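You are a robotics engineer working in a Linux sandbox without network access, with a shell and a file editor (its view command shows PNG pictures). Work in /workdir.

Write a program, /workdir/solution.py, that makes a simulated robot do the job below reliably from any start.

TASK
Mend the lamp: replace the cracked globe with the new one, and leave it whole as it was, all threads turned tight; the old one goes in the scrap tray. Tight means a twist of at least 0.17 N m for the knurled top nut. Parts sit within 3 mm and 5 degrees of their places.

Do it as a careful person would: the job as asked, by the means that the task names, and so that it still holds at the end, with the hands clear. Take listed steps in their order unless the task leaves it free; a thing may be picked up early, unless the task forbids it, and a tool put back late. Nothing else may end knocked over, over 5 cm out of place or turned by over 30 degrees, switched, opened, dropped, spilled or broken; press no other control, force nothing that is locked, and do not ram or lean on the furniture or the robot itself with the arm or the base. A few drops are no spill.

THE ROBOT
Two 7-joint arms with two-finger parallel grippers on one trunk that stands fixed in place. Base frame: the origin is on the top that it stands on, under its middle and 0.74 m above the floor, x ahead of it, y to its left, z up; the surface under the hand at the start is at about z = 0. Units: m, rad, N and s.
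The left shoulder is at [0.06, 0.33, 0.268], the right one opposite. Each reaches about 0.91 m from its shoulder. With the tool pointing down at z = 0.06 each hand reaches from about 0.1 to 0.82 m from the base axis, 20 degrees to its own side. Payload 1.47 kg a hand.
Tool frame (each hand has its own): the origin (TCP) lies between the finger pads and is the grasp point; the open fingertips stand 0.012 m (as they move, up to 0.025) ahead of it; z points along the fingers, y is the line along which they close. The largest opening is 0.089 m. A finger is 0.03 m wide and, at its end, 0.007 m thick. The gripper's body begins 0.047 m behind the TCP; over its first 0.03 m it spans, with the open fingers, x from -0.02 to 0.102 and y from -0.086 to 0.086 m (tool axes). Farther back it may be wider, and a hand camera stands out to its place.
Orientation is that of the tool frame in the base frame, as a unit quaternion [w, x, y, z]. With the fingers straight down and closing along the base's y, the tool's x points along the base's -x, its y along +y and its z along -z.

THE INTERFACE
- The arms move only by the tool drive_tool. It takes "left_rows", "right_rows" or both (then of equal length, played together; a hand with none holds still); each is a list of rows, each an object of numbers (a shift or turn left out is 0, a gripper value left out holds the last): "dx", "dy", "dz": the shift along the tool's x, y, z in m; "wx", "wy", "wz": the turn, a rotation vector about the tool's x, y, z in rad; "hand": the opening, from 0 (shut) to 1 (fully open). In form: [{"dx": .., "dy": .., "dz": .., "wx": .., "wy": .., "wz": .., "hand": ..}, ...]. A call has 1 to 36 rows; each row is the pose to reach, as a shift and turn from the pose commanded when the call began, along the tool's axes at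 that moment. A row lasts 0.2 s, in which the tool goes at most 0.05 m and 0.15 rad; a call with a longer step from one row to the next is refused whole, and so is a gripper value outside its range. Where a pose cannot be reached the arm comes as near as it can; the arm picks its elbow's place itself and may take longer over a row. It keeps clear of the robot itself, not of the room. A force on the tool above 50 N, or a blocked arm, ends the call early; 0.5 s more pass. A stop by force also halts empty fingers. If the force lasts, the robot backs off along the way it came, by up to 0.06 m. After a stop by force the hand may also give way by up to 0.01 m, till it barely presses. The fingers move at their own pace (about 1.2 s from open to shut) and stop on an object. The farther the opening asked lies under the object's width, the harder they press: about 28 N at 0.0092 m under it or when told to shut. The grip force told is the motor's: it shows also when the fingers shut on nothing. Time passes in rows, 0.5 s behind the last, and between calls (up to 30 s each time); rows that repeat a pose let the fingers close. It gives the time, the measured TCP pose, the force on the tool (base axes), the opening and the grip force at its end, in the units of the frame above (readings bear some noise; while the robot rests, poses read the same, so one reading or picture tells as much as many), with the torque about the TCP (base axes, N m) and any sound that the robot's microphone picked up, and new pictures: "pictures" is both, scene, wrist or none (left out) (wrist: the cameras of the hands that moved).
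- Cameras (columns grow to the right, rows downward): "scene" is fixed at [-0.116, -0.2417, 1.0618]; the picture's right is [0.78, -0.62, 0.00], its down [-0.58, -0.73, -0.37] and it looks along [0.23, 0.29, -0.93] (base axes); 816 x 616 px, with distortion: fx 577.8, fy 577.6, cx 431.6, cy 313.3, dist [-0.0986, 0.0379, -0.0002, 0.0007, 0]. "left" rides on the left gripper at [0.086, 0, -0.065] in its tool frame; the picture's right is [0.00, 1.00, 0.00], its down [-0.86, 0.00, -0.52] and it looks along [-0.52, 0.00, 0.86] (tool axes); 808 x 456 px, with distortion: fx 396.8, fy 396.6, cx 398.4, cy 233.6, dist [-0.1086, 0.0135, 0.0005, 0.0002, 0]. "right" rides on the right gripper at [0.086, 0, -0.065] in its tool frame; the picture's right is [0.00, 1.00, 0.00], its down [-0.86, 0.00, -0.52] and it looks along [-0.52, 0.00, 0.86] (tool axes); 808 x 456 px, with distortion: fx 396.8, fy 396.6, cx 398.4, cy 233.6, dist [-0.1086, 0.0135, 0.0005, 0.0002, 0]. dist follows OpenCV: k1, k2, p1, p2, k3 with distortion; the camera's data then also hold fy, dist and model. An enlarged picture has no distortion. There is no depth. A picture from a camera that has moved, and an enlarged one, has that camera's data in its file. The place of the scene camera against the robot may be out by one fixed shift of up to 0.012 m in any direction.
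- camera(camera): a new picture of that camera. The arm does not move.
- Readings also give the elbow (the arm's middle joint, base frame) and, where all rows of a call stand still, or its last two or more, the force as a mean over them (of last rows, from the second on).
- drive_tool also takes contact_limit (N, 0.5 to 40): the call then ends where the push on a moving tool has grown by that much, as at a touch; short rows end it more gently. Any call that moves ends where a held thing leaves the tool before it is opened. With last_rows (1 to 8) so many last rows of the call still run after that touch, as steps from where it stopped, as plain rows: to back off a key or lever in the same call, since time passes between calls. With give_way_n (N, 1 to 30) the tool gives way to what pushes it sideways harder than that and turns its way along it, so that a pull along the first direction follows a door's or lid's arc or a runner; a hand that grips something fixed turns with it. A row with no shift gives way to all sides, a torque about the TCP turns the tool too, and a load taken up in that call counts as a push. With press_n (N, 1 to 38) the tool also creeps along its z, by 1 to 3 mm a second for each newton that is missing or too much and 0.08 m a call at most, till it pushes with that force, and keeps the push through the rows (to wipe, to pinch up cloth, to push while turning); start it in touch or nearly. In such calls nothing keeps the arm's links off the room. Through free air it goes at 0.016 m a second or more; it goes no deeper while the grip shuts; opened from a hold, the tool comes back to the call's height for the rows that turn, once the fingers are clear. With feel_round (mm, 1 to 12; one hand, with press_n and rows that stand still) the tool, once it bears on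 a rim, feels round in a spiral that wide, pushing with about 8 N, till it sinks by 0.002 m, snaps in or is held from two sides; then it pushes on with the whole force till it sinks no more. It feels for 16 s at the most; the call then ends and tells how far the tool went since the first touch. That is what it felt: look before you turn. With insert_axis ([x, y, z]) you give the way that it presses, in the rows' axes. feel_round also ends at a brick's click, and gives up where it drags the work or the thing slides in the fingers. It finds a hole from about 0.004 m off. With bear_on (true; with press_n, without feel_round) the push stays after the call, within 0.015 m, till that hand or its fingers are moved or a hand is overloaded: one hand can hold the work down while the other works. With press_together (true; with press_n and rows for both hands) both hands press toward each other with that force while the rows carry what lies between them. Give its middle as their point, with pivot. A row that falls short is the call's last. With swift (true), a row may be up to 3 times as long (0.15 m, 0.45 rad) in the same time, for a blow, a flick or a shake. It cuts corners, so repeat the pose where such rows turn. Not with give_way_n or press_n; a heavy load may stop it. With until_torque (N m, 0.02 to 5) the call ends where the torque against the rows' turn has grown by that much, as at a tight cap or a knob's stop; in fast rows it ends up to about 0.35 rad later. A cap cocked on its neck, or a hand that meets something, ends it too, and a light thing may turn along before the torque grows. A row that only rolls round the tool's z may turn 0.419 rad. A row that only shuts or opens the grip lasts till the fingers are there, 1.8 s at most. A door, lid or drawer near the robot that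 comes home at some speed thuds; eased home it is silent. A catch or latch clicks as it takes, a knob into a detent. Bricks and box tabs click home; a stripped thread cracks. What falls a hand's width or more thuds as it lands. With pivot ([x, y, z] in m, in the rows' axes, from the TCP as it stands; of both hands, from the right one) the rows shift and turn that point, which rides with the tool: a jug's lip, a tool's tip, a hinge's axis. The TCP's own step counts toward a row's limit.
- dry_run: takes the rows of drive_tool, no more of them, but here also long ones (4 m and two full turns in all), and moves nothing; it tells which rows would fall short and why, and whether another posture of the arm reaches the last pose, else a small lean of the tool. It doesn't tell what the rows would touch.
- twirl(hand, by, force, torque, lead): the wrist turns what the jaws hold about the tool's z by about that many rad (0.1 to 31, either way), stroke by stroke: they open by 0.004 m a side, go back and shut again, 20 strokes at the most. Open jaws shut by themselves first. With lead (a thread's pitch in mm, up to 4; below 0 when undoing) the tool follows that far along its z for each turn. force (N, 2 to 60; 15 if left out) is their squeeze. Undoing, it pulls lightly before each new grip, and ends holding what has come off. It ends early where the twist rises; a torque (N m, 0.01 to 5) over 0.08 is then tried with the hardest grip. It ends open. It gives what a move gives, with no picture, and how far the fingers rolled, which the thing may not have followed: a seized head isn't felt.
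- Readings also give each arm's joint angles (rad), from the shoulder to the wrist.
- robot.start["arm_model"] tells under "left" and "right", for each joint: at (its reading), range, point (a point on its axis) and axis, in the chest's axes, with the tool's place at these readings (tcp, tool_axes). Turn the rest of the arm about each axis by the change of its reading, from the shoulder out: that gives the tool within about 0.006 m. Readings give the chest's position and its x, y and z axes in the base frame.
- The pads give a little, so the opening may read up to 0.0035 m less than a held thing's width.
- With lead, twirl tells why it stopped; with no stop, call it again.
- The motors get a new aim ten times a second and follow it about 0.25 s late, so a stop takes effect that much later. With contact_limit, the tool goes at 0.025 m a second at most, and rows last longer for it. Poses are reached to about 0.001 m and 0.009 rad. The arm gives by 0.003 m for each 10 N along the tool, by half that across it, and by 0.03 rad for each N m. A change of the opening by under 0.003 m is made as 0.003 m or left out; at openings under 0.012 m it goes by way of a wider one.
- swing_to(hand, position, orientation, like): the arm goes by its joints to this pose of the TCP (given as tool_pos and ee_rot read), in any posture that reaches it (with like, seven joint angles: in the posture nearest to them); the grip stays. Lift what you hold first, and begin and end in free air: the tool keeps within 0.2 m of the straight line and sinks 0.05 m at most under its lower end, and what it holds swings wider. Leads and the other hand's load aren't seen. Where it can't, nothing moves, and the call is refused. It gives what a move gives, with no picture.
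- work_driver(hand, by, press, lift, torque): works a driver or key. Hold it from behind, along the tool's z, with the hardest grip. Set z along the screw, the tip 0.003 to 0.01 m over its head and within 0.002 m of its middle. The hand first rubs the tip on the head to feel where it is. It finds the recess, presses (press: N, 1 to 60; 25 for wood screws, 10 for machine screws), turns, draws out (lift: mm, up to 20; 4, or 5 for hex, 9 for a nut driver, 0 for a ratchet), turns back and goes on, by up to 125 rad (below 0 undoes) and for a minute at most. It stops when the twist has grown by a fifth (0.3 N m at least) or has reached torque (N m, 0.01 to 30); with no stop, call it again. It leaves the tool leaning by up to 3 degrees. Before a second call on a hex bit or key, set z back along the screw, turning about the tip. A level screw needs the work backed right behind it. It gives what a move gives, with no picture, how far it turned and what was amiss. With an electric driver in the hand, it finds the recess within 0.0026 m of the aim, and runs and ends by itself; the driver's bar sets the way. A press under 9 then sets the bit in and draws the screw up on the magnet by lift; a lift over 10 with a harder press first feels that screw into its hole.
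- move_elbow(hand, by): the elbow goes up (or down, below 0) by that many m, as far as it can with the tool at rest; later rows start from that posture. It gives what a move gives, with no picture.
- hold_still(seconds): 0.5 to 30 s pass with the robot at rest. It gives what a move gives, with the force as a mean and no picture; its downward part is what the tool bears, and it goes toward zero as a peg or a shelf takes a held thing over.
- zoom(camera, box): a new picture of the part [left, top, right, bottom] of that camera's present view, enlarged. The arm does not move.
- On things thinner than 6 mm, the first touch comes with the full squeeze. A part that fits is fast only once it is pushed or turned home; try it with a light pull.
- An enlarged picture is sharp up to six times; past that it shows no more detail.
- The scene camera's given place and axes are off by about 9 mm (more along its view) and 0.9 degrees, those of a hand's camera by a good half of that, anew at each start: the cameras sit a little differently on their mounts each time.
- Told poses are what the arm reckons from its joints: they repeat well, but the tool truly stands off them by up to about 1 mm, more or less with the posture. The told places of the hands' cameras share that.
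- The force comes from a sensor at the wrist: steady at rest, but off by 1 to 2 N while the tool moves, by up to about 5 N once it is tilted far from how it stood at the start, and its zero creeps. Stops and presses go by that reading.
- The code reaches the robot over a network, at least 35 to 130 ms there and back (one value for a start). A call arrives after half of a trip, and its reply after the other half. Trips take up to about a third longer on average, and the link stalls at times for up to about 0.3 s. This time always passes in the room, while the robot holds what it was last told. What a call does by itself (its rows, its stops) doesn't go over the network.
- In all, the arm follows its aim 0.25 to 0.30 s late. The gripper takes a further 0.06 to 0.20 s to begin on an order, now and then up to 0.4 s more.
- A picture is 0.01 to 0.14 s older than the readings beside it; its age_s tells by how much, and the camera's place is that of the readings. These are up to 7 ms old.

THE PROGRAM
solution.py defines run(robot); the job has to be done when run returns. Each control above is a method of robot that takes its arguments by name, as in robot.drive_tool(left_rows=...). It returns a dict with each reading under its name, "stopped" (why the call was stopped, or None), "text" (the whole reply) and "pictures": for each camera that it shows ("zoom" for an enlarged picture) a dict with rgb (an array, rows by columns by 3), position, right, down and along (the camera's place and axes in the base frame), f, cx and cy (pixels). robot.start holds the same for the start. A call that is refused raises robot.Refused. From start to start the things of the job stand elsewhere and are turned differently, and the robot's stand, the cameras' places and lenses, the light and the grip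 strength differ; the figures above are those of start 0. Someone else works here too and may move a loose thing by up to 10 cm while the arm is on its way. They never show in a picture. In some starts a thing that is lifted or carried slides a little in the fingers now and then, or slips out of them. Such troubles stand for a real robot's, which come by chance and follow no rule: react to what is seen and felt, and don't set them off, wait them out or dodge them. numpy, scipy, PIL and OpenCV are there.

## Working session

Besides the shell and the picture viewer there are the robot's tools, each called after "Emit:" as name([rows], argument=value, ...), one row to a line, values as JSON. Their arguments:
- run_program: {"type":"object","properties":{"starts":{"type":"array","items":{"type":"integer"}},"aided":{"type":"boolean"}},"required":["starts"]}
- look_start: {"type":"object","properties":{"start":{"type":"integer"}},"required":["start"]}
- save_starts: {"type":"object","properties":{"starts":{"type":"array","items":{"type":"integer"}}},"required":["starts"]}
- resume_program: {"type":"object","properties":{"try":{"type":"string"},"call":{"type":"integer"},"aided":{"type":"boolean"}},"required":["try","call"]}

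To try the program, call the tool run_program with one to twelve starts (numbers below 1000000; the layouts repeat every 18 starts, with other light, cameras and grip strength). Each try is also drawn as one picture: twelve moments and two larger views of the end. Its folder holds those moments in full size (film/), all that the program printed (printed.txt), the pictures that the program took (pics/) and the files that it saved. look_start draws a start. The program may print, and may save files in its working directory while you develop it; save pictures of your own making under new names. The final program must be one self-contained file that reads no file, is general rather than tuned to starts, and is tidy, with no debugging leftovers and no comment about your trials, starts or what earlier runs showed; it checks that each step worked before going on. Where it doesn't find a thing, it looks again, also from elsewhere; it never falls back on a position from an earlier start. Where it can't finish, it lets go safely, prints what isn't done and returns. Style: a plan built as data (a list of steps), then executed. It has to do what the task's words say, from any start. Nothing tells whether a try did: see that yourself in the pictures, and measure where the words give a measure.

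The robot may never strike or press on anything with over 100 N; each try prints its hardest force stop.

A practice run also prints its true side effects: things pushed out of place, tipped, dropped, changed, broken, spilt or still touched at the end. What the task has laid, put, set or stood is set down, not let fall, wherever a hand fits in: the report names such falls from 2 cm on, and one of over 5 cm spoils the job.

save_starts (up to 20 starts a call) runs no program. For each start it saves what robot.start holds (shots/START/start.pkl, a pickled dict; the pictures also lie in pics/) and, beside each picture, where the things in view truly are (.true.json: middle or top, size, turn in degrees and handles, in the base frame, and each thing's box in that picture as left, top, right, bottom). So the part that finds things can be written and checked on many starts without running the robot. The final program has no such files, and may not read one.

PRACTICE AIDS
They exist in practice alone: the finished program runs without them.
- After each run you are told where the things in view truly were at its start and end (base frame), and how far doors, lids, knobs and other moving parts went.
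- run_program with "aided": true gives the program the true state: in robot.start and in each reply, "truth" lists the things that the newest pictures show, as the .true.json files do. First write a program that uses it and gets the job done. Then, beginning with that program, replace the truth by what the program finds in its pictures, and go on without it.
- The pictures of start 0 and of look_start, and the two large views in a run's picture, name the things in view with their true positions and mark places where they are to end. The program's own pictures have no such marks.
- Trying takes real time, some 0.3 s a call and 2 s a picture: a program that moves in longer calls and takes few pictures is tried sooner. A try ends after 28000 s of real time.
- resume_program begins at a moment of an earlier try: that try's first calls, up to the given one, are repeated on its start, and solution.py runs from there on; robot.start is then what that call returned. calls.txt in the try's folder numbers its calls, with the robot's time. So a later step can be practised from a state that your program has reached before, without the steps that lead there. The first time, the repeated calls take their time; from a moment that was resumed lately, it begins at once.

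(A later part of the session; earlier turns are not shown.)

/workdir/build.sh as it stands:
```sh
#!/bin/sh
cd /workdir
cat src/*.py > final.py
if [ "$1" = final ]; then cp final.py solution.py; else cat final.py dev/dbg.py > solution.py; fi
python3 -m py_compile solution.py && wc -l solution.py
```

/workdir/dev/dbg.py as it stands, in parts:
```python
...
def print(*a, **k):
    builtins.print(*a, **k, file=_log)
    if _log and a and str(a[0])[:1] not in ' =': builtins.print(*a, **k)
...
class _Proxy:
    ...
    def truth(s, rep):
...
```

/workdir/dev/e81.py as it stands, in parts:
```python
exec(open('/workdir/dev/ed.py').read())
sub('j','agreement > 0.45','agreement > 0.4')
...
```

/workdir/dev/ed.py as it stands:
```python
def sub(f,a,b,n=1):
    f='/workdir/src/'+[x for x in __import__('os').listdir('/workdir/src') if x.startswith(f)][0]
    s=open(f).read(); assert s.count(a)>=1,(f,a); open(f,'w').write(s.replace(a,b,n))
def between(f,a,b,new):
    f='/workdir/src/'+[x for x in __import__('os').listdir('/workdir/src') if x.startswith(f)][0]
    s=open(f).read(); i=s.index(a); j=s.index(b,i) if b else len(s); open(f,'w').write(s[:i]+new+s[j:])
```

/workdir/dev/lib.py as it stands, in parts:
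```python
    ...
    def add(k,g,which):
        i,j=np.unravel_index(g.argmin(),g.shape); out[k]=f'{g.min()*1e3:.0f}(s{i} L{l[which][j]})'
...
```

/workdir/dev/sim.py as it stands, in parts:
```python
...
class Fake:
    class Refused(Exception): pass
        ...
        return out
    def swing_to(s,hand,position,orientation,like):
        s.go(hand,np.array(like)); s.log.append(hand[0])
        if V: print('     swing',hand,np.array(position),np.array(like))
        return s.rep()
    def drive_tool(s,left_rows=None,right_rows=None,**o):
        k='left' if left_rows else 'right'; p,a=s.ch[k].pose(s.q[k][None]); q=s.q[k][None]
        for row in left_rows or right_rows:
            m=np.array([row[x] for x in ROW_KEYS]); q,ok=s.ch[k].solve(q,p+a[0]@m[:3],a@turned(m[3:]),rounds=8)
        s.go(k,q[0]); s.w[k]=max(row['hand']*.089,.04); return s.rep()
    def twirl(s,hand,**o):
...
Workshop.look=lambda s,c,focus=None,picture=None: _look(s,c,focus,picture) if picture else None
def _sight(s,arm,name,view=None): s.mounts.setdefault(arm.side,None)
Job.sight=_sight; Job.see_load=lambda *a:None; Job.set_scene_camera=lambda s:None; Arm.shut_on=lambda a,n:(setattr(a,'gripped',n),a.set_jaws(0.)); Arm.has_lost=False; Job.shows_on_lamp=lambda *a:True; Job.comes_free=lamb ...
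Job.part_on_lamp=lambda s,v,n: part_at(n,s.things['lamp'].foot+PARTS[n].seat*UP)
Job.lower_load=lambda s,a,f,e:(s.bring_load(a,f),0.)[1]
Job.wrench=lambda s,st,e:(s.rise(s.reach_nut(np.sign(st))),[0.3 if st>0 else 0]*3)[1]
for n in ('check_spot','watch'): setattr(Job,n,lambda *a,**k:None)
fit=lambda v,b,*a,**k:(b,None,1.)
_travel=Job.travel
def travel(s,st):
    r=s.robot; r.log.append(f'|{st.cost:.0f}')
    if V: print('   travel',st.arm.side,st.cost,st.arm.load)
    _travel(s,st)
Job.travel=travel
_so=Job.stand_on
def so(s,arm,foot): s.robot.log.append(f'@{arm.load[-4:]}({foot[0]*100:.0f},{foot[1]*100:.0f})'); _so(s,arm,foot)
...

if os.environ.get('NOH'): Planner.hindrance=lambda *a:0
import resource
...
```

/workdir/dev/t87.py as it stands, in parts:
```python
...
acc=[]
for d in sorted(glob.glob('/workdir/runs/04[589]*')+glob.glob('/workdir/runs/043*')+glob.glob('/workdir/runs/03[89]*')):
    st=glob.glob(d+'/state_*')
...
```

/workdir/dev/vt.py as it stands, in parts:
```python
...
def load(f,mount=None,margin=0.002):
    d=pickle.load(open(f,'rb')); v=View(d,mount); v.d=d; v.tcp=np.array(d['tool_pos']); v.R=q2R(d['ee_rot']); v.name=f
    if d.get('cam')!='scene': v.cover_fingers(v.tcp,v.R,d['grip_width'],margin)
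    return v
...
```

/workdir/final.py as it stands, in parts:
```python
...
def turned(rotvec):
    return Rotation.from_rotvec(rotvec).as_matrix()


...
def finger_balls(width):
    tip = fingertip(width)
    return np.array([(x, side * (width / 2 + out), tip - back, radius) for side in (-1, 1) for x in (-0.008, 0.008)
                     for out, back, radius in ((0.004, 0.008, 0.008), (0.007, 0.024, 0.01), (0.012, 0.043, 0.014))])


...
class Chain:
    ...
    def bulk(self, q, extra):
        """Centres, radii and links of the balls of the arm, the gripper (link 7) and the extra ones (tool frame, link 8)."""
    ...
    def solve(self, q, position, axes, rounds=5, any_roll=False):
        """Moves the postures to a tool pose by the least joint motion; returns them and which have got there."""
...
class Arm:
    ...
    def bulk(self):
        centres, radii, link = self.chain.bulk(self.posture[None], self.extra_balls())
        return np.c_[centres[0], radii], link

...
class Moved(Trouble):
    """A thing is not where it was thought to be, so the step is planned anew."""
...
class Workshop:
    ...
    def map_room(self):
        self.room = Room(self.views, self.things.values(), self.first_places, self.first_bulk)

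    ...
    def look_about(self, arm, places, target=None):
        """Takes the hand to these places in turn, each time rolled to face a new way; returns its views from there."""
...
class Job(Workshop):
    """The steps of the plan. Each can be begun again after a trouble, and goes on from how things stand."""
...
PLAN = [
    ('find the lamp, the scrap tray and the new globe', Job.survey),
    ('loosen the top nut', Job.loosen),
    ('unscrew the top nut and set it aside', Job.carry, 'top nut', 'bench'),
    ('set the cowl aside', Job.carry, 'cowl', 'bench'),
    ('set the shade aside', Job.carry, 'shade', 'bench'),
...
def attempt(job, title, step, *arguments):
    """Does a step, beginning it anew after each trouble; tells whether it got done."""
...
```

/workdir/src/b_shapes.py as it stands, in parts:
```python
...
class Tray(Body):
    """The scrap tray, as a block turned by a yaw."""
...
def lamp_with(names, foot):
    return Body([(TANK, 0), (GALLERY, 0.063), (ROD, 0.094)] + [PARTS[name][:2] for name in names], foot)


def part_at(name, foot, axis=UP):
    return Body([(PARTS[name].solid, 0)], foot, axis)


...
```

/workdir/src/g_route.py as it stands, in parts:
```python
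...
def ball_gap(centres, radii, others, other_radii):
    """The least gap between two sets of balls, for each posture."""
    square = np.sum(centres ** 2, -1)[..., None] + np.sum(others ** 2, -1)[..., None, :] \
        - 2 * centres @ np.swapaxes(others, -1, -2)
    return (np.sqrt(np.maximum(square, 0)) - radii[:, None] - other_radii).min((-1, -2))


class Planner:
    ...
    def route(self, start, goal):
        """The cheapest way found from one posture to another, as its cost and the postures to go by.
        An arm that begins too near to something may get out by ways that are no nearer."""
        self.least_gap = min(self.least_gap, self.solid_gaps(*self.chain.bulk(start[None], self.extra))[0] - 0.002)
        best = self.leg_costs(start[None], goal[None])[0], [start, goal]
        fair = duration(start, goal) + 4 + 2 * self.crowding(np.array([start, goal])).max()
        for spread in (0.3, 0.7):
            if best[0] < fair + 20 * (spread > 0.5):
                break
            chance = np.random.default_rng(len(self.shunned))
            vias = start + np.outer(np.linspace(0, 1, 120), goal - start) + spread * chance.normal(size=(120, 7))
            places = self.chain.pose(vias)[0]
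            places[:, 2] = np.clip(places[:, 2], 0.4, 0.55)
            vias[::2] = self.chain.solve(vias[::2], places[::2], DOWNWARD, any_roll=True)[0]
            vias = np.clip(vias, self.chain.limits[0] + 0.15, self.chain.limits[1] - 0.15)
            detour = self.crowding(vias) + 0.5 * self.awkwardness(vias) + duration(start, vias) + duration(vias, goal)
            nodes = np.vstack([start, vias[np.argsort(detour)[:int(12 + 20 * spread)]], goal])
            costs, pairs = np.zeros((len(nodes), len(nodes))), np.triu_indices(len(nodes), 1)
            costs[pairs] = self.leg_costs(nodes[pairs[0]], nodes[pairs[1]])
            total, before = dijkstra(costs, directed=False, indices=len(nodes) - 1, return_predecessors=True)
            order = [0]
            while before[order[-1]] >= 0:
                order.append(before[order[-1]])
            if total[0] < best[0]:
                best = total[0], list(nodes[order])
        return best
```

```bash
cd /workdir; sed -e "s#sorted(glob.glob('/workdir/runs/04\[589\]\*')+glob.glob('/workdir/runs/043\*')+glob.glob('/workdir/runs/03\[89\]\*'))#sorted(glob.glob('/workdir/runs/05*'))#" dev/t87.py > dev/t87b.py; python3 dev/t87b.py; python3 - <<'EOF'
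import pickle,json,re,glob,numpy as np
s=pickle.load(open('/workdir/shots/103/start.pkl','rb')); print(s['arm_model']['left']['range'],s['arm_model']['right']['range'])
print(json.load(open('/workdir/shots/103/pics/000_scene.true.json')))
for d in sorted(glob.glob('/workdir/runs/0[345]*')):
    L=open(d+'/log.txt').read().split('\n') if glob.glob(d+'/log.txt') else []
    for i,l in enumerate(L):
        if 'another posture' in l: print(d[-14:],L[i-1][L[i-1].index(' q['):][:110] if ' q[' in L[i-1] else L[i-1])
EOF
```

```text
REF 050_start102 237 r [0.66 0.01 0.90 1.71 -0.01 1.42 1.15] {'other': '13(L6/4)'}
REF 050_start102 238 r [0.66 0.01 0.90 1.71 -0.01 1.42 1.15] {'other': '13(L6/4)'}
REF 050_start102 239 r [0.66 0.01 0.90 1.71 -0.01 1.42 1.15] {'other': '13(L6/4)'}
REF 050_start102 240 r [0.66 0.01 0.90 1.71 -0.01 1.42 1.15] {'other': '13(L6/4)'}
REF /050_start88 217 r [1.43 0.54 -0.19 0.99 0.10 1.62 -2.37] {'other': '15(L4/7)'}
MEET /050_start88 234 l {'other': '24(L7/1)', 'mast': '79(L4/25)'} would meet the other arm; short by 0.006
218
[[ 10.  15.  85. 190.]
 [ 11.  16. 107. 191.]
 [ 14.  25. 140. 196.]
 [ 25.  51. 149. 200.]
 [ 52.  86. 190. 219.]]
[[-3.05433, 3.05433], [-2.02458, 2.05949], [-3.05433, 3.05433], [-0.05236, 3.15905], [-3.05433, 3.05433], [-1.65806, 3.10669], [-3.05433, 3.05433]] [[-3.05433, 3.05433], [-2.02458, 2.05949], [-3.05433, 3.05433], [-0.05236, 3.15905], [-3.05433, 3.05433], [-1.65806, 3.10669], [-3.05433, 3.05433]]
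{'time_s': 0.0, 'things': [{'name': 'new globe', 'centre': [0.203, -0.129, 0.04], 'size': [0.058, 0.058, 0.08], 'yaw': 165.0, 'tilt': 0, 'foot_top_z': [0.0, 0.08], 'box': [534, 264, 573, 321]}, {'name': 'lamp shade', 'centre': [0.22, -0.3, 0.179], 'size': [0.118, 0.118, 0.043], 'yaw': 90.0, 'tilt': 0, 'foot_top_z': [0.157, 0.2], 'box': [462, 263, 543, 312]}, {'name': 'vent cowl', 'centre': [0.22, -0.3, 0.207], 'size': [0.054, 0.051, 0.014], 'yaw': 90.0, 'tilt': 0, 'foot_top_z': [0.2, 0.214], 'box': [485, 248, 524, 274]}, {'name': 'knurled top nut', 'centre': [0.22, -0.3, 0.224], 'size': [0.025, 0.025, 0.019], 'yaw': 90.0, 'tilt': 0, 'foot_top_z': [0.214, 0.233], 'box': [496, 241, 514, 260]}, {'name': 'cracked globe', 'centre': [0.22, -0.3, 0.134], 'size': [0.058, 0.058, 0.08], 'yaw': 90.0, 'tilt': 0, 'foot_top_z': [0.094, 0.174], 'box': [481, 307, 520, 329]}, {'name': 'scrap tray', 'top': [0.195, -0.609, 0.004], 'size': [0.16, 0.12], 'yaw': 100.0}, {'name': 'lamp tank', 'centre': [0.22, -0.3, 0.112], 'size': [0.12, 0.12, 0.224], 'yaw': 90.0, 'tilt': 0, 'foot_top_z': [0.0, 0.224], 'box': [458, 307, 536, 390]}, {'name': 'scrap tray', 'centre': [0.195, -0.609, 0.02], 'size': [0.17, 0.13, 0.04], 'yaw': 100.0, 'tilt': 0, 'foot_top_z': [0.0, 0.04], 'box': [260, 393, 410, 532]}]}
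ns/036_start49  q[1.57 1.57 -2.75 2.37 0.52 2.27 -1.80] like[1.33 1.66 -2.79 2.35 0.52 2.39 -2.02] <cowl [220 -300 323] y17 t
ns/038_start67  q[2.37 1.26 -2.79 2.45 0.35 1.91 1.70] like[1.31 1.66 -2.79 2.35 0.52 2.39 0.78] <cowl [220 -305 320] y-28 t1
ns/038_start67  q[1.51 1.59 -2.75 2.38 0.52 2.29 2.58] like[1.31 1.66 -2.79 2.35 0.52 2.39 2.38] <cowl [221 -306 320] y-120 t
/043_start1031  q[0.51 -0.96 -0.13 1.61 -0.18 2.48 -2.15] like[2.90 -1.04 0.08 1.55 0.14 2.62 0.63]
/043_start1049  q[-0.06 -0.95 -0.08 1.77 -0.09 2.31 1.72] like[0.97 -1.05 -0.15 1.73 -0.20 2.45 2.63]
ns/045_start81  q[2.23 -1.17 -0.45 2.16 -0.47 2.05 1.92] like[2.90 -1.46 -0.39 2.09 -0.60 2.41 2.51]
ns/045_start81  q[-2.64 -1.25 0.15 2.24 0.18 2.14 -0.07] like[-2.90 -1.29 0.18 2.22 0.22 2.19 -0.30]
ns/045_start85  q[0.78 -0.95 -0.20 2.06 -0.18 2.02 0.13] like[1.18 1.36 -2.88 1.93 0.45 2.51 -2.00]
ns/045_start85  q[1.57 0.44 -2.09 0.89 0.11 2.74 -0.25] like[0.52 0.95 -2.90 0.73 0.17 2.96 -2.00]
ns/048_start60  q[0.40 0.02 0.67 1.84 -0.02 1.28 1.08] like[1.07 0.02 -0.00 1.84 0.00 1.28 1.07]
ns/049_start77  q[0.98 -0.70 -0.34 1.55 -0.28 2.25 -1.19] like[2.54 -1.09 -0.18 1.35 -0.53 2.83 0.22]
ns/049_start84  q[0.99 0.42 -0.19 0.70 0.24 2.06 -0.98] like[0.90 0.75 -0.61 0.10 0.75 2.35 -0.95]
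ns/049_start85  q[-0.36 -0.78 0.28 1.58 0.26 2.30 -0.02] like[-1.33 -1.00 0.28 1.49 0.45 2.58 -0.82]
ns/050_start90  q[1.26 -0.80 0.06 1.63 0.05 2.30 2.14] like[2.90 -0.92 -0.21 1.59 -0.26 2.44 -2.90]
```

```bash
cd /workdir; cat > /tmp/e.py <<'EOF'
exec(open('/workdir/dev/ed.py').read())
sub('g','self.chain.limits[0] + 0.15, self.chain.limits[1] - 0.15','self.chain.limits[0] + 0.3, self.chain.limits[1] - 0.3')
EOF
python3 /tmp/e.py; ./build.sh
python3 - <<'EOF'
s=open('/workdir/dev/sim.py').read()
head=s[:s.index("if os.environ.get('NOH')")]
head=head.replace('''    def swing_to(s,hand,position,orientation,like):
''','''    def meets(s,k,q):
        c,r,l=s.ch[k].bulk(q,finger_balls(.05)); o='left' if k=='right' else 'right'; c2,r2,l2=s.ch[o].bulk(s.q[o][None],finger_balls(.05))
        return np.minimum(ball_gap(c[:,l>=2],r[l>=2],c2[0],r2)-.018,ball_gap(c[:,l>=7],r[l>=7],c[:,l<=3],r[l<=3])-.012)
    def swing_to(s,hand,position,orientation,like):
        if s.meets(hand,np.array(like)[None])[0]<0: s.log.append('R'); raise s.Refused('meets')
''').replace('''q,ok=s.ch[k].solve(q,p+a[0]@m[:3],a@turned(m[3:]),rounds=8)
''','''q2,ok=s.ch[k].solve(q,p+a[0]@m[:3],a@turned(m[3:]),rounds=8)
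            g=s.meets(k,np.vstack([q,q2]))
            if g[1]<0 and g[1]<g[0]-1e-3: s.log.append('M'); break
            q=q2
''').replace("Job.sight=_sight;","Job.sight=_sight; Job.fell_on_lamp=lambda *a:False;").replace("def _sight(s,arm,name,view=None): s.mounts.setdefault(arm.side,None)",
'''def _sight(s,arm,name,view=None):
    if name in s.truth and name not in s.known: s.known.add(name); s.things[name]=s.truth[name]
    if arm.side not in s.mounts and name!='tray':
        thing,top=s.things[name],arm.aim[0]; s.look_about(arm,(np.r_[thing.foot[:2],max(thing.foot[2]+thing.height+.05,top[2]-.17)],top),name)
        s.mounts[arm.side]=None; s.map_room(); raise Moved('camera set')
_find=Job.find
def find(s,name,views):
    if name in s.things and name not in s.missed: return True
    if views is s.views:
        if name in s.missed: return False
        if _find(s,name,views): return True
        s.missed.add(name); return False
    s.things[name]=s.truth[name]; s.missed.discard(name); s.robot.log.append('H'); return True
Job.find=find; Job.look_round=lambda s,n,arm=None:(arm and s.look_about(arm,[arm.aim[0]]*2),[])[1]; Job.matches=lambda s,*a,_m=Job.matches: [] if a[3]==.03 else _m(s,*a)''').replace("Job.set_scene_camera=lambda s:None","Job.set_scene_camera=lambda s:s.mounts.update(scene=None)")
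tail='''
def things_of(n):
    return {t['name']:t for f in glob.glob(f'/workdir/shots/{n}/pics/*.true.json') for t in json.load(open(f))['things'] if 'centre' in t or t['name']=='scrap tray'}
class R: pass
for N in [int(a) for a in sys.argv[1:] if a!='-v']:
    r0=R(); r0.start=pickle.load(open(f'/workdir/shots/{N}/start.pkl','rb')); job=Job(r0); T=things_of(N)
    for n in os.listdir('/workdir/shots'):
        if int(n)%18==N%18: T={**things_of(n),**T}
    P=lambda k:np.r_[(T[k].get('centre') or T[k]['top'])[:2],0]
    job.truth={'lamp':lamp_with(job.stack,P('lamp shade')),'new globe':part_at('new globe',P('new globe')),'tray':Tray(P('scrap tray'),np.radians(T['scrap tray']['yaw']))}; job.known=set(); job.missed=set()
    r=Fake(N,job); t=time.process_time(); job.robot=r
    for a in job.arms: a.robot=r
    msgs=[]; print_=print; print=lambda *a,**k:(msgs.append(' '.join(map(str,a))),V and print_(*a))
    ok=all(attempt(job,*e) for e in PLAN); print=print_
    msgs=[m.split(': ')[0][-12:]+':'+m.split(': ')[1][-22:] for m in msgs if 'camera set' not in m]
    print(f'{N} {r.L} {"ok" if ok else "FAILED"} sim {r.t:.0f} cpu {time.process_time()-t:.0f} wall {r.wall:.3f} arms {r.gap:.3f} leaf {r.leaf:.3f}',''.join(r.log),msgs,flush=True)
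'''
open('/workdir/dev/sim2.py','w').write(head+tail)
EOF
OMP_NUM_THREADS=1 OPENBLAS_NUM_THREADS=1 timeout 550 python3 dev/sim2.py 103 121 2>&1 | tail -20
```

```text
2045 solution.py
103 F ok sim 475 cpu 116 wall 0.029 arms 0.011 leaf 0.091 |44rrl|30rrlll|15l|3l@ nut(38,-3)|12l|3l@cowl(29,-2)|13l|2l@hade(34,-15)|75|75|75|76|76lrrrr|46r|5rr@lobe(20,-61)|22rr|46rr|2r|45r|2l|26rl|2rl|32l|28l|27l ['e scrap tray:no clear way was found', 'e scrap tray:no clear way was found', 'e scrap tray:no clear way was found', 'e scrap tray:no clear way was found']
121 F ok sim 462 cpu 109 wall 0.105 arms 0.020 leaf 0.064 |37rrl|33ll|27l|7rl@ nut(37,-3)|21l|6l@cowl(25,-6)|25rl|4l@hade(34,-15)|44r|43r|3r@lobe(20,-61)|40llrrr|43rrr|3r|41r|2l|26rl|7l|31rl|28l|26l []
```

```bash
cd /workdir; cp final.py /tmp/final_sim.py; L=$(python3 -c "
import os
ns=sorted(int(n) for n in os.listdir('shots'))
o={13:0,12:1,5:2,9:3}
print(*sorted([n for n in ns if n not in (103,121)],key=lambda n:(o.get(n%18,4 if n%18 in (0,3,10,16,17) else 5),n)))"); echo $L; (OMP_NUM_THREADS=1 OPENBLAS_NUM_THREADS=1 nohup nice -n 19 python3 dev/sim2.py $L > dev/o1.txt 2>&1 &) ; sleep 2
```

```text
13 31 139 157 175 193 211 229 247 265 1003 1021 1039 1057 12 30 120 138 156 174 192 1002 1020 1038 1056 5 23 113 131 149 167 185 1013 1031 1049 9 27 1017 1035 1053 0 3 10 16 17 18 21 28 34 35 1000 1006 1007 1008 1011 1018 1024 1025 1026 1029 1036 1042 1043 1044 1047 1054 1 2 4 6 7 8 11 14 15 19 20 22 24 25 26 29 32 33 1001 1004 1005 1009 1010 1012 1014 1015 1016 1019 1022 1023 1027 1028 1030 1032 1033 1034 1037 1040 1041 1045 1046 1048 1050 1051 1052 1055 1058 1059
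```

Emit:
run_program(starts=[103,121,139,120,138,113,93,100,106,107,117,92], aided=true)

```text
start 103: the program ran to its end; ended at 929 s after 440 calls; force stops 0; side effects: none; picture: runs/052_start103/film.png
truly, at the start (base frame, m): new globe middle [0.203, -0.129, 0.04], turned 165.0 degrees; lamp shade middle [0.22, -0.3, 0.179], turned 90.0 degrees; vent cowl middle [0.22, -0.3, 0.207], turned 90.0 degrees; knurled top nut middle [0.22, -0.3, 0.224], turned 90.0 degrees; cracked globe middle [0.22, -0.3, 0.134], turned 90.0 degrees; scrap tray top [0.195, -0.609, 0.004], turned 100.0 degrees; lamp tank middle [0.22, -0.3, 0.112], turned 90.0 degrees; scrap tray middle [0.195, -0.609, 0.02], turned 100.0 degrees
truly, at the end (base frame, m): new globe middle [0.221, -0.299, 0.134], turned 118.0 degrees; lamp shade middle [0.221, -0.3, 0.178], turned 118.0 degrees; vent cowl middle [0.221, -0.3, 0.207], turned 124.0 degrees; knurled top nut middle [0.222, -0.3, 0.223], turned 151.0 degrees; cracked globe middle [0.191, -0.609, 0.044], turned 58.0 degrees; scrap tray top [0.195, -0.609, 0.004], turned 100.0 degrees; lamp tank middle [0.222, -0.3, 0.112], turned 93.0 degrees; scrap tray middle [0.195, -0.609, 0.02], turned 100.0 degrees
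find the lamp, the scrap tray and the new globe: the left arm fell short
find the lamp, the scrap tray and the new globe: the left camera is set
put the cracked globe in the scrap tray: the right camera is set
The lamp is mended.
real 2506 cpu 159 sim 929.0 pics 44 MB 383

start 121: the program ran to its end; ended at 839 s after 432 calls; force stops 0; side effects: none; picture: runs/052_start121/film.png
truly, at the start (base frame, m): new globe middle [0.203, -0.129, 0.04], turned 165.0 degrees; lamp shade middle [0.22, -0.3, 0.179], turned 90.0 degrees; vent cowl middle [0.22, -0.3, 0.207], turned 90.0 degrees; knurled top nut middle [0.22, -0.3, 0.224], turned 90.0 degrees; cracked globe middle [0.22, -0.3, 0.134], turned 90.0 degrees; scrap tray top [0.195, -0.609, 0.004], turned 100.0 degrees; scrap tray middle [0.195, -0.609, 0.02], turned 100.0 degrees; lamp leaflet middle [-0.076, -0.629, 0.133], turned 92.0 degrees
truly, at the end (base frame, m): lamp shade middle [0.222, -0.302, 0.178], turned 34.0 degrees; vent cowl middle [0.221, -0.302, 0.207], turned 44.0 degrees; knurled top nut middle [0.221, -0.301, 0.223], turned -156.0 degrees; cracked globe middle [0.199, -0.609, 0.044], turned 76.0 degrees; scrap tray top [0.195, -0.609, 0.004], turned 100.0 degrees; lamp tank middle [0.221, -0.301, 0.112], turned 94.0 degrees; scrap tray middle [0.195, -0.609, 0.02], turned 100.0 degrees
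find the lamp, the scrap tray and the new globe: the left camera is set
put the cracked globe in the scrap tray: the right camera is set
The lamp is mended.
real 2285 cpu 139 sim 839.0 pics 42 MB 384

start 139: the program ran to its end; ended at 945 s after 470 calls; force stops 0; side effects: none; picture: runs/052_start139/film.png
truly, at the start (base frame, m): new globe middle [0.203, -0.129, 0.04], turned 165.0 degrees; lamp shade middle [0.22, -0.3, 0.179], turned 90.0 degrees; vent cowl middle [0.22, -0.3, 0.207], turned 90.0 degrees; knurled top nut middle [0.22, -0.3, 0.224], turned 90.0 degrees; cracked globe middle [0.22, -0.3, 0.134], turned 90.0 degrees; scrap tray top [0.195, -0.609, 0.004], turned 100.0 degrees; lamp tank middle [0.22, -0.3, 0.112], turned 90.0 degrees; scrap tray middle [0.195, -0.609, 0.02], turned 100.0 degrees
truly, at the end (base frame, m): lamp shade middle [0.218, -0.299, 0.178], turned 108.0 degrees; vent cowl middle [0.219, -0.299, 0.207], turned -172.0 degrees; knurled top nut middle [0.218, -0.3, 0.223], turned -29.0 degrees; cracked globe middle [0.196, -0.612, 0.044], turned 89.0 degrees; scrap tray top [0.195, -0.609, 0.004], turned 100.0 degrees; lamp tank middle [0.218, -0.3, 0.112], turned 90.0 degrees; scrap tray middle [0.195, -0.609, 0.02], turned 100.0 degrees
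find the lamp, the scrap tray and the new globe: the left camera is set
put the cracked globe in the scrap tray: no clear way was found
put the cracked globe in the scrap tray: no clear way was found
put the cracked globe in the scrap tray: the right camera is set
The lamp is mended.
real 2524 cpu 160 sim 944.5 pics 46 MB 385

start 120: the program ran to its end; ended at 968 s after 449 calls; force stops 0; side effects: none; picture: runs/052_start120/film.png
truly, at the start (base frame, m): new globe middle [0.187, 0.182, 0.04], turned 122.0 degrees; lamp shade middle [0.07, 0.15, 0.179], turned 90.0 degrees; vent cowl middle [0.07, 0.15, 0.207], turned 90.0 degrees; knurled top nut middle [0.07, 0.15, 0.224], turned 90.0 degrees; scrap tray middle [0.157, -0.071, 0.02], turned 107.0 degrees
truly, at the end (base frame, m): new globe middle [0.072, 0.152, 0.134], turned 83.0 degrees; lamp shade middle [0.073, 0.151, 0.178], turned 30.0 degrees; vent cowl middle [0.072, 0.151, 0.207], turned 169.0 degrees; knurled top nut middle [0.072, 0.152, 0.223], turned 99.0 degrees; cracked globe middle [0.159, -0.068, 0.044], turned 85.0 degrees; scrap tray top [0.157, -0.071, 0.004], turned 107.0 degrees; lamp tank middle [0.072, 0.152, 0.112], turned 86.0 degrees; lamp leaflet middle [-0.196, 0.009, 0.133], turned 93.0 degrees; scrap tray middle [0.157, -0.071, 0.02], turned 107.0 degrees
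find the lamp, the scrap tray and the new globe: the right camera is set
set the shade aside: the right arm refused a move: it found no way there; nothing moved
put the shade back: the right arm refused a move: it found no way there; nothing moved
The lamp is mended.
real 2573 cpu 173 sim 967.5 pics 39 MB 350

start 138: the program ran to its end; ended at 944 s after 431 calls; force stops 0; side effects: none; picture: runs/052_start138/film.png
truly, at the start (base frame, m): new globe middle [0.187, 0.182, 0.04], turned 122.0 degrees; lamp shade middle [0.07, 0.15, 0.179], turned 90.0 degrees; vent cowl middle [0.07, 0.15, 0.207], turned 90.0 degrees; knurled top nut middle [0.07, 0.15, 0.224], turned 90.0 degrees; scrap tray top [0.157, -0.071, 0.004], turned 107.0 degrees
truly, at the end (base frame, m): new globe middle [0.07, 0.152, 0.134], turned -151.0 degrees; lamp shade middle [0.07, 0.153, 0.178], turned 28.0 degrees; vent cowl middle [0.07, 0.153, 0.207], turned 0.0 degrees; knurled top nut middle [0.07, 0.152, 0.223], turned 101.0 degrees; cracked globe middle [0.16, -0.068, 0.044], turned 108.0 degrees; scrap tray top [0.157, -0.071, 0.004], turned 107.0 degrees; lamp tank middle [0.07, 0.152, 0.112], turned 94.0 degrees; lamp leaflet middle [-0.196, 0.009, 0.133], turned 93.0 degrees; scrap tray middle [0.157, -0.071, 0.02], turned 107.0 degrees
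find the lamp, the scrap tray and the new globe: the right camera is set
fit the new globe: the left arm could not make way
The lamp is mended.
real 2552 cpu 171 sim 943.7 pics 39 MB 352

start 113: the program ran to its end; ended at 855 s after 423 calls; force stops 0; side effects: none; picture: runs/052_start113/film.png
truly, at the start (base frame, m): new globe middle [-0.003, -0.195, 0.04], turned -37.0 degrees; lamp shade middle [0.13, -0.15, 0.179], turned -90.0 degrees; vent cowl middle [0.13, -0.15, 0.207], turned -90.0 degrees; knurled top nut middle [0.13, -0.15, 0.224], turned -90.0 degrees; scrap tray top [0.242, 0.165, 0.004], turned -79.0 degrees; lamp leaflet middle [0.511, -0.009, 0.133], turned -89.0 degrees; lamp tank middle [0.13, -0.15, 0.112], turned -90.0 degrees; scrap tray middle [0.242, 0.165, 0.02], turned -79.0 degrees
truly, at the end (base frame, m): lamp shade middle [0.131, -0.152, 0.178], turned 48.0 degrees; vent cowl middle [0.131, -0.152, 0.207], turned 1.0 degrees; knurled top nut middle [0.13, -0.151, 0.223], turned -142.0 degrees; cracked globe middle [0.24, 0.167, 0.044], turned -91.0 degrees; scrap tray top [0.242, 0.165, 0.004], turned -79.0 degrees; lamp tank middle [0.13, -0.151, 0.112], turned -90.0 degrees
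find the lamp, the scrap tray and the new globe: the left camera is set
The lamp is mended.
real 2250 cpu 139 sim 854.9 pics 39 MB 354

start 93: the program ran to its end; ended at 992 s after 473 calls; force stops 0; side effects: none; picture: runs/052_start93/film.png
truly, at the start (base frame, m): new globe middle [0.225, -0.158, 0.04], turned 179.0 degrees; lamp shade middle [0.13, -0.05, 0.179], turned -90.0 degrees; vent cowl middle [0.13, -0.05, 0.207], turned -90.0 degrees; knurled top nut middle [0.13, -0.05, 0.224], turned -90.0 degrees; cracked globe middle [0.13, -0.05, 0.134], turned -90.0 degrees; scrap tray top [0.138, 0.143, 0.004], turned -70.0 degrees; lamp leaflet middle [0.394, 0.146, 0.133], turned -89.0 degrees
truly, at the end (base frame, m): lamp shade middle [0.13, -0.051, 0.178], turned -135.0 degrees; vent cowl middle [0.129, -0.051, 0.207], turned -78.0 degrees; knurled top nut middle [0.13, -0.051, 0.223], turned -56.0 degrees; cracked globe middle [0.135, 0.14, 0.044], turned -57.0 degrees; lamp tank middle [0.13, -0.051, 0.112], turned -101.0 degrees; scrap tray middle [0.138, 0.143, 0.02], turned -70.0 degrees; lamp leaflet middle [0.394, 0.146, 0.133], turned -89.0 degrees
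find the lamp, the scrap tray and the new globe: the left camera is set
unscrew the top nut and set it aside: the top nut is not in the fingers
unscrew the top nut and set it aside: the top nut is not in the fingers
put the shade back: the shade stands elsewhere
put the shade back: the shade stands elsewhere
put the shade back: the left arm fell short
The lamp is mended.
real 2631 cpu 164 sim 991.9 pics 53 MB 361

start 100: the program ran to its end; ended at 900 s after 442 calls; force stops 0; side effects: none; picture: runs/052_start100/film.png
truly, at the start (base frame, m): new globe middle [0.122, -0.193, 0.04], turned 177.0 degrees; lamp shade middle [0.13, -0.05, 0.179], turned -90.0 degrees; vent cowl middle [0.13, -0.05, 0.207], turned -90.0 degrees; knurled top nut middle [0.13, -0.05, 0.224], turned -90.0 degrees; cracked globe middle [0.13, -0.05, 0.134], turned -90.0 degrees; scrap tray top [0.182, 0.153, 0.004], turned -117.0 degrees; lamp leaflet middle [0.423, 0.227, 0.133], turned -84.0 degrees
truly, at the end (base frame, m): new globe middle [0.133, -0.05, 0.134], turned -178.0 degrees; lamp shade middle [0.134, -0.05, 0.178], turned 178.0 degrees; vent cowl middle [0.134, -0.05, 0.207], turned 160.0 degrees; knurled top nut middle [0.133, -0.05, 0.223], turned -120.0 degrees; cracked globe middle [0.18, 0.152, 0.044], turned -80.0 degrees; scrap tray top [0.182, 0.153, 0.004], turned -117.0 degrees; lamp tank middle [0.133, -0.05, 0.112], turned -87.0 degrees; scrap tray middle [0.182, 0.153, 0.02], turned -117.0 degrees
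find the lamp, the scrap tray and the new globe: the left camera is set
start the top nut on its thread: the top nut stands elsewhere
The lamp is mended.
real 2445 cpu 151 sim 899.2 pics 44 MB 361

start 106: the program ran to its end; ended at 886 s after 428 calls; force stops 0; side effects: none; picture: runs/052_start106/film.png
truly, at the start (base frame, m): new globe middle [0.058, -0.205, 0.04], turned 71.0 degrees; lamp shade middle [0.13, -0.05, 0.179], turned -90.0 degrees; vent cowl middle [0.13, -0.05, 0.207], turned -90.0 degrees; knurled top nut middle [0.13, -0.05, 0.224], turned -90.0 degrees; scrap tray top [0.216, 0.253, 0.004], turned -111.0 degrees; lamp leaflet middle [0.489, 0.176, 0.133], turned -96.0 degrees
truly, at the end (base frame, m): lamp shade middle [0.127, -0.05, 0.178], turned 171.0 degrees; vent cowl middle [0.127, -0.05, 0.207], turned -48.0 degrees; knurled top nut middle [0.127, -0.05, 0.223], turned -68.0 degrees; cracked globe middle [0.217, 0.253, 0.044], turned -156.0 degrees; scrap tray top [0.216, 0.253, 0.004], turned -111.0 degrees; lamp tank middle [0.127, -0.05, 0.112], turned -97.0 degrees
find the lamp, the scrap tray and the new globe: the left camera is set
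put the cracked globe in the scrap tray: the right camera is set
The lamp is mended.
real 2475 cpu 150 sim 885.6 pics 43 MB 391

start 107: the program did not end by itself; ended at 405 s after 217 calls; force stops 0; side effects: lamp globe is still touched; picture: runs/052_start107/film.png
truly, at the start (base frame, m): new globe middle [0.205, -0.212, 0.04], turned 126.0 degrees; lamp shade middle [0.13, -0.05, 0.179], turned -90.0 degrees; vent cowl middle [0.13, -0.05, 0.207], turned -90.0 degrees; knurled top nut middle [0.13, -0.05, 0.224], turned -90.0 degrees; cracked globe middle [0.13, -0.05, 0.134], turned -90.0 degrees; scrap tray top [0.244, 0.215, 0.004], turned -79.0 degrees; lamp leaflet middle [0.446, 0.115, 0.133], turned -93.0 degrees; lamp tank middle [0.13, -0.05, 0.112], turned -90.0 degrees; scrap tray middle [0.244, 0.215, 0.02], turned -79.0 degrees
truly, at the end (base frame, m): new globe middle [0.204, -0.212, 0.291], turned 126.0 degrees; lamp shade middle [0.004, -0.165, 0.022], turned -115.0 degrees; vent cowl middle [0.261, 0.029, 0.007], turned 117.0 degrees; knurled top nut middle [0.275, -0.09, 0.01], turned -56.0 degrees; cracked globe middle [0.241, 0.215, 0.044], turned -34.0 degrees; scrap tray top [0.244, 0.215, 0.004], turned -79.0 degrees; lamp tank middle [0.13, -0.05, 0.112], turned -90.0 degrees
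find the lamp, the scrap tray and the new globe: the left camera is set

start 117: the program ran to its end; ended at 831 s after 440 calls; force stops 0; side effects: none; picture: runs/052_start117/film.png
truly, at the start (base frame, m): new globe middle [0.391, 0.502, 0.04], turned 16.0 degrees; lamp shade middle [0.42, 0.3, 0.179], turned 90.0 degrees; vent cowl middle [0.42, 0.3, 0.207], turned 90.0 degrees; knurled top nut middle [0.42, 0.3, 0.224], turned 90.0 degrees; cracked globe middle [0.42, 0.3, 0.134], turned 90.0 degrees; scrap tray top [0.47, 0.04, 0.004], turned 128.0 degrees; lamp leaflet middle [0.218, 0.022, 0.133], turned 96.0 degrees; scrap tray middle [0.47, 0.04, 0.02], turned 128.0 degrees
truly, at the end (base frame, m): new globe middle [0.424, 0.302, 0.134], turned -13.0 degrees; lamp shade middle [0.424, 0.301, 0.178], turned 110.0 degrees; vent cowl middle [0.424, 0.302, 0.207], turned 42.0 degrees; knurled top nut middle [0.423, 0.302, 0.223], turned 43.0 degrees; cracked globe middle [0.471, 0.04, 0.044], turned 64.0 degrees; scrap tray top [0.47, 0.04, 0.004], turned 128.0 degrees; lamp tank middle [0.423, 0.302, 0.112], turned 79.0 degrees; scrap tray middle [0.47, 0.04, 0.02], turned 128.0 degrees; lamp leaflet middle [0.223, 0.024, 0.133], turned 95.0 degrees
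find the lamp, the scrap tray and the new globe: the left camera is set
The lamp is mended.
real 2350 cpu 122 sim 830.3 pics 40 MB 368

start 92: the program ran to its end; ended at 827 s after 418 calls; force stops 0; side effects: none; picture: runs/052_start92/film.png
truly, at the start (base frame, m): new globe middle [0.407, 0.001, 0.04], turned 32.0 degrees; lamp shade middle [0.438, -0.198, 0.179], turned 135.0 degrees; vent cowl middle [0.438, -0.198, 0.207], turned 135.0 degrees; knurled top nut middle [0.438, -0.198, 0.224], turned 135.0 degrees; cracked globe middle [0.438, -0.198, 0.134], turned 135.0 degrees; scrap tray top [0.587, -0.428, 0.004], turned 137.0 degrees
truly, at the end (base frame, m): new globe middle [0.444, -0.196, 0.134], turned 35.0 degrees; lamp shade middle [0.444, -0.196, 0.178], turned 131.0 degrees; vent cowl middle [0.444, -0.196, 0.207], turned -126.0 degrees; knurled top nut middle [0.443, -0.196, 0.223], turned -77.0 degrees; cracked globe middle [0.585, -0.43, 0.044], turned 128.0 degrees; scrap tray top [0.587, -0.428, 0.004], turned 137.0 degrees; lamp tank middle [0.443, -0.196, 0.112], turned 136.0 degrees; lamp leaflet middle [0.31, -0.516, 0.133], turned 133.0 degrees; scrap tray middle [0.587, -0.428, 0.02], turned 137.0 degrees
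find the lamp, the scrap tray and the new globe: the right camera is set
The lamp is mended.
real 2329 cpu 129 sim 826.8 pics 40 MB 372
```

```bash
cd /workdir; free -m; tail -12 runs/052_start107/log.txt | cut -c1-220; cat runs/052_start107/printed.txt; ls runs/052_start107 | head -20; dmesg 2>/dev/null | tail -8; pgrep -af sim2 | cut -c1-50; cut -c1-420 dev/o1.txt
```

```text
               total        used        free      shared  buff/cache   available
Mem:            3984         614        2567          13        1038        3370
Swap:              0           0           0
  #208 t390 r swing  p[187.8 -128.3 520.7] e[1.2 -0.2 -0.5] r[-4 1 -3] w88.8/0 F[-0.2 0.1 0.1] T-0.02 q[0.27 -0.62 0.34 1.65 0.22 2.08 -2.00]
  #209 t392 r swing  p[127.2 -52.7 550.1] e[1.0 -0.0 0.1] r[-0 2 -0] w88.8/0 F[-0.1 0.2 -0.2] T-0.01 q[1.53 -0.35 -0.12 1.41 -0.05 2.09 -2.12] like[1.58 -0.36 -0.15 1.41 -0.06 2.09 -2.10]
  #210 t393 r swing  p[-3.4 -57.6 549.7] e[-0.0 -0.4 -0.3] r[-3 -4 2] w88.8/0 F[-0.4 0.0 0.1] T-0.01 q[1.75 -0.36 0.03 1.42 0.01 2.09 -2.32]
  #211 t396 l swing  p[203.2 -213.5 340.3] e[0.7 1.0 0.3] r[4 -4 -1] w88.3/0 F[0.2 -0.2 0.0] T-0.01 q[1.29 0.31 0.04 1.32 -0.02 1.51 -1.99] like[1.33 0.31 -0.02 1.32 0.01 1.51 -2.00]
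  #212 camera {'camera': 'left'}
    fit new v[23] foot[204.3 -211.8 0.0] d[1.8 2.7 0.0] tilt[0 0] found 1.00
  #213 t399 l rows6 wz0.00  p[203.8 -211.8 120.6] e[-0.5 0.0 0.6] r[-2 0 -1] w88.3/0 F[0.4 0.0 0.1] T-0.01 q[1.28 0.41 0.03 1.81 -0.01 0.91 -1.99]
  #214 camera {'camera': 'left'}
    fit new v[24] foot[204.2 -211.7 0.0] d[-0.1 0.1 0.0] tilt[0 -0] found 0.98
  #215 t402 l rows7 wz0.00 {'contact': 5} p[204.1 -212.0 88.2] e[-0.1 -0.3 0.2] r[-0 0 -1] w88.3/0 F[0.1 -0.2 0.2] T0.00 q[1.28 0.46 0.04 1.84 -0.02 0.84 -1.98]
  #216 t403 l rows1 wz0.00  p[204.1 -212.1 88.5] e[-0.1 -0.4 0.5] r[-2 0 -1] w55.9/27 F[0.2 -0.1 0.3] T0.00 q[1.28 0.46 0.04 1.84 -0.02 0.84 -1.98]
  #217 t405 l rows7 wz0.00  p[203.3 -211.8 339.3] e[-0.9 -0.1 -0.7] r[2 2 -1] w55.9/27 F[0.1 -0.1 -1.2] T-0.01 q[1.29 0.30 0.02 1.33 -0.01 1.51 -1.99] <new [204 -212 291] y126 t0>
find the lamp, the scrap tray and the new globe: the left camera is set
calls.txt
film
film.png
log.txt
pics
printed.txt
solution.py
state_1_call7.pkl
state_2_call42.pkl
state_3_call156.pkl
state_4_call171.pkl
state_5_call189.pkl
state_6_call206.pkl
view_000.pkl
view_001.pkl
view_002.pkl
view_003.pkl
view_004.pkl
view_005.pkl
view_006.pkl
13 F ok sim 473 cpu 102 wall 0.059 arms 0.018 leaf 0.041 |23rrl|37lrrH|29rl|27l|5rl@ nut(29,9)|22l|3l@cowl(31,-0)|25l|3l@hade(35,-14)|44r|43r|3r@lobe(20,-61)|31lrrr|43r|2r|39r|2l|25rl|4l|34l|28l|27l []
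31 F ok sim 479 cpu 103 wall 0.029 arms 0.011 leaf 0.064 |45rrlRlRlRlR|44rrll|20l|15l|3l@ nut(35,-2)|13l|3l@cowl(26,-2)|13l|2l@hade(32,-14)|67lrrr|44r|3r@lobe(20,-61)|28rr|44r|2r|42r|2l|26rll|2l|34rl|28l|26l ['he new globe:eft arm refused a move']
139 F ok sim 453 cpu 101 wall 0.029 arms 0.020 leaf 0.054 |55rrrrrrl|18ll|15l|4l@ nut(31,7)|13l|3l@cowl(31,-2)|13l|2l@hade(34,-15)|47rrr|25lr|27rrr@lobe(20,-61)|21rr|43r|2r|39rrr|4r|16r|3r|43rr|39r|37r []
157 F ok sim 458 cpu 85 wall 0.103 arms 0.021 leaf 0.064 |27rrl|30ll|27l|2rl@ nut(41,-6)|21l|2l@cowl(31,-3)|25l|3l@hade(35,-17)|51lr|43r|3r@lobe(20,-61)|21rr|44rr|2r|41r|2l|25rl|2rl|32rl|28l|26l []
175 F ok sim 462 cpu 95 wall 0.076 arms 0.014 leaf 0.071 |40rl|32ll|27l|4rl@ nut(25,3)|21l|3l@cowl(31,-3)|25l|3l@hade(35,-17)|52lr|44r|2r@lobe(20,-61)|21rr|44rrr|2r|42r|2l|25rl|4l|34l|28l|27l []
193 F ok sim 467 cpu 104 wall 0.103 arms 0.011 leaf 0.067 |54rl|26rl|27l|3rl@ nut(35,-3)|21l|3l@cowl(26,-3)|25l|3l@hade(34,-15)|47lr|43r|4r@lobe(20,-61)|29rrrr|44rrr|2r|41r|2l|26rll|2l|33l|28l|27l []
211 F ok sim 431 cpu 104 wall 0.066 arms 0.016 leaf 0.041 |31rl|32ll|27l|2rl@ nut(34,-0)|21l|5l@cowl(25,-3)|25l|2l@hade(35,-12)|44rr|40r|3r@lobe(20,-61)|36llrr|43r|2r|39r|3r|26r|3r|42rr|39r|37r []
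229 F ok sim 459 cpu 94 wall 0.081 arms 0.019 leaf 0.042 |50rrl|27l|27l|4rl@ nut(19,-0)|21l|4l@cowl(26,-5)|25l|3l@hade(35,-15)|44r|43r|3r@lobe(20,-61)|40lrr|43r|2r|40r|2l|26rll|4l|31l|29l|27l []
247 F ok sim 442 cpu 99 wall 0.067 arms 0.012 leaf 0.054 |37rl|33ll|27l|4rl@ nut(29,7)|21l|3l@cowl(29,-2)|25l|2l@hade(32,-15)|41lrrrr|20r|29rrr@lobe(20,-61)|25rrrr|25r|4r|17r|4r|16r|3r|40r|39r|37r []
265 F ok sim 463 cpu 93 wall 0.103 arms 0.021 leaf 0.041 |27rl|30ll|27l|5rl@ nut(20,-2)|22l|2l@cowl(29,-3)|25l|3l@hade(35,-17)|51lr|42r|4r@lobe(20,-61)|22rr|44rrr|2r|39r|3r|26rr|3l|32rrrrl|29l|27l []
1003 F ok sim 481 cpu 89 wall 0.105 arms 0.006 leaf 0.096 |51rrl|29ll|24l|2rrrl@ nut(35,-2)|21l|3l@cowl(26,-2)|25l|2l@hade(32,-14)|48lr|46r|6r@lobe(20,-61)|29rrrr|69rrrrr|3r|46r|2l|26rl|2l|32l|28l|27l []
1021 F ok sim 493 cpu 99 wall 0.105 arms 0.004 leaf 0.073 |45rrrRlRlRlR|44ll|30ll|27l|5rrrrl@ nut(37,-2)|25rrl|3rrrrl@cowl(28,-2)|26rrrl|3l@hade(34,-14)|45lr|42r|4r@lobe(20,-61)|25rr|44rrr|2r|41r|2l|25rl|2l|33ll|29l|27l ['he new globe:eft arm refused a move']
1039 F ok sim 475 cpu 94 wall 0.041 arms 0.016 leaf 0.041 |35rrrrl|32ll|27l|3rrrl@ nut(35,-2)|24l|3l@cowl(26,-3)|25lM|11rrrl@hade(35,-14)|45lrr|42r|2r@lobe(20,-61)|26rr|43r|2r|41r|2l|26rll|2l|33l|28l|27l []
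1057 F ok sim 457 cpu 97 wall 0.078 arms 0.014 leaf 0.051 |32rl|32ll|27l|4rl@ nut(22,1)|21l|3l@cowl(29,-3)|25l|3l@hade(35,-17)|51lr|42r|4r@lobe(20,-61)|26rr|43r|2r|39r|2l|25rl|4rl|29l|24l|23l []
12 E FAILED sim 183 cpu 37 wall 0.331 arms 0.031 leaf 0.191 |32lllllr|9r|8r ['set it aside: no room for the shade', 'set it aside: no room for the shade', 'set it aside: no room for the shade', 'set it aside: no room for the shade', 'set it aside: no room for the shade', 'set it aside: no room for the shade', 'set it aside: no room for the shade', 'set it aside: no room for the shade', 'set it aside: no room for the 
30 E ok sim 439 cpu 117 wall 0.273 arms 0.021 leaf 0.060 |56rllll|33l|32l|41lll@ nut(23,9)|4l|46lll@cowl(44,54)|28llll|41rrrll@hade(-1,-17)|11l|2l@lobe(16,-7)|62l|8l|31lll|27lll|45lll|27llll|35l|34lll|33l|31l []
120 E ok sim 494 cpu 119 wall 0.179 arms 0.008 leaf 0.161 |26llllr|13rH|9r|9r|34rr@ nut(23,12)|4rr|29lllrRrRrRR|31lllr@cowl(16,25)M|39rr@cowl(25,22)|15lr|59rrr@hade(16,-71)|3rrr|11r@lobe(16,-7)|12r|4r|59rrr|3rrr|30r|6rr|19r|9r|9r|9r ['e cowl aside:ght arm refused a move', 'e cowl aside:e right arm fell short']
138 E FAILED sim 184 cpu 37 wall 0.307 arms 0.031 leaf 0.190 |29lr|18rr|8r ['set it aside: no room for the shade', 'set it aside: no room for the shade', 'set it aside: no room for the shade', 'set it aside: no room for the shade', 'set it aside: no room for the shade', 'set it aside: no room for the shade', 'set it aside: no room for the shade', 'set it aside: no room for the shade', 'set it aside: no room for the s
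156 E FAILED sim 204 cpu 58 wall 0.206 arms 0.041 leaf 0.191 |18lllr|14llllrH|22llr|8r ['set it aside: no room for the shade', 'set it aside: no room for the shade', 'set it aside: no room for the shade', 'set it aside: no room for the shade', 'set it aside: no room for the shade', 'set it aside: no room for the shade', 'set it aside: no room for the shade', 'set it aside: no room for the shade', 'set it aside: no ro
174 E ok sim 507 cpu 120 wall 0.203 arms 0.018 leaf 0.178 |2rH|21lRlRlRlR|15lrr|15lllrH|8rH|31llllrrr|9r|15r@ nut(26,18)|1r|15rrr@cowl(26,25)|3r|22rr@hade(31,9)|11rr|12r@lobe(16,-7)|5r|3rr|24rrr|4rr|19lr|5rr|6r|19rr|9r|9r ['he new globe:eft arm refused a move']
192 E ok sim 501 cpu 117 wall 0.154 arms 0.015 leaf 0.038 |25llllr|17rr|8r|30r@ nut(25,7)|1r|43rr@cowl(-2,-14)|22rr|43lrrRrRrRR|37lrr@hade(20,30)M|23r@hade(20,30)|18rRrRrRrR|13RrRrRR|13lrrr|12rrr@lobe(16,-7)|14r|4llllr|38lr|4r|51r|2rrr|24r|9r|9r|9r [' shade aside:ght arm refused a move', ' shade aside:e right arm fell short', 'e scrap tray:ght arm refused a move', 'e scrap tray:ght arm refused a move']
```

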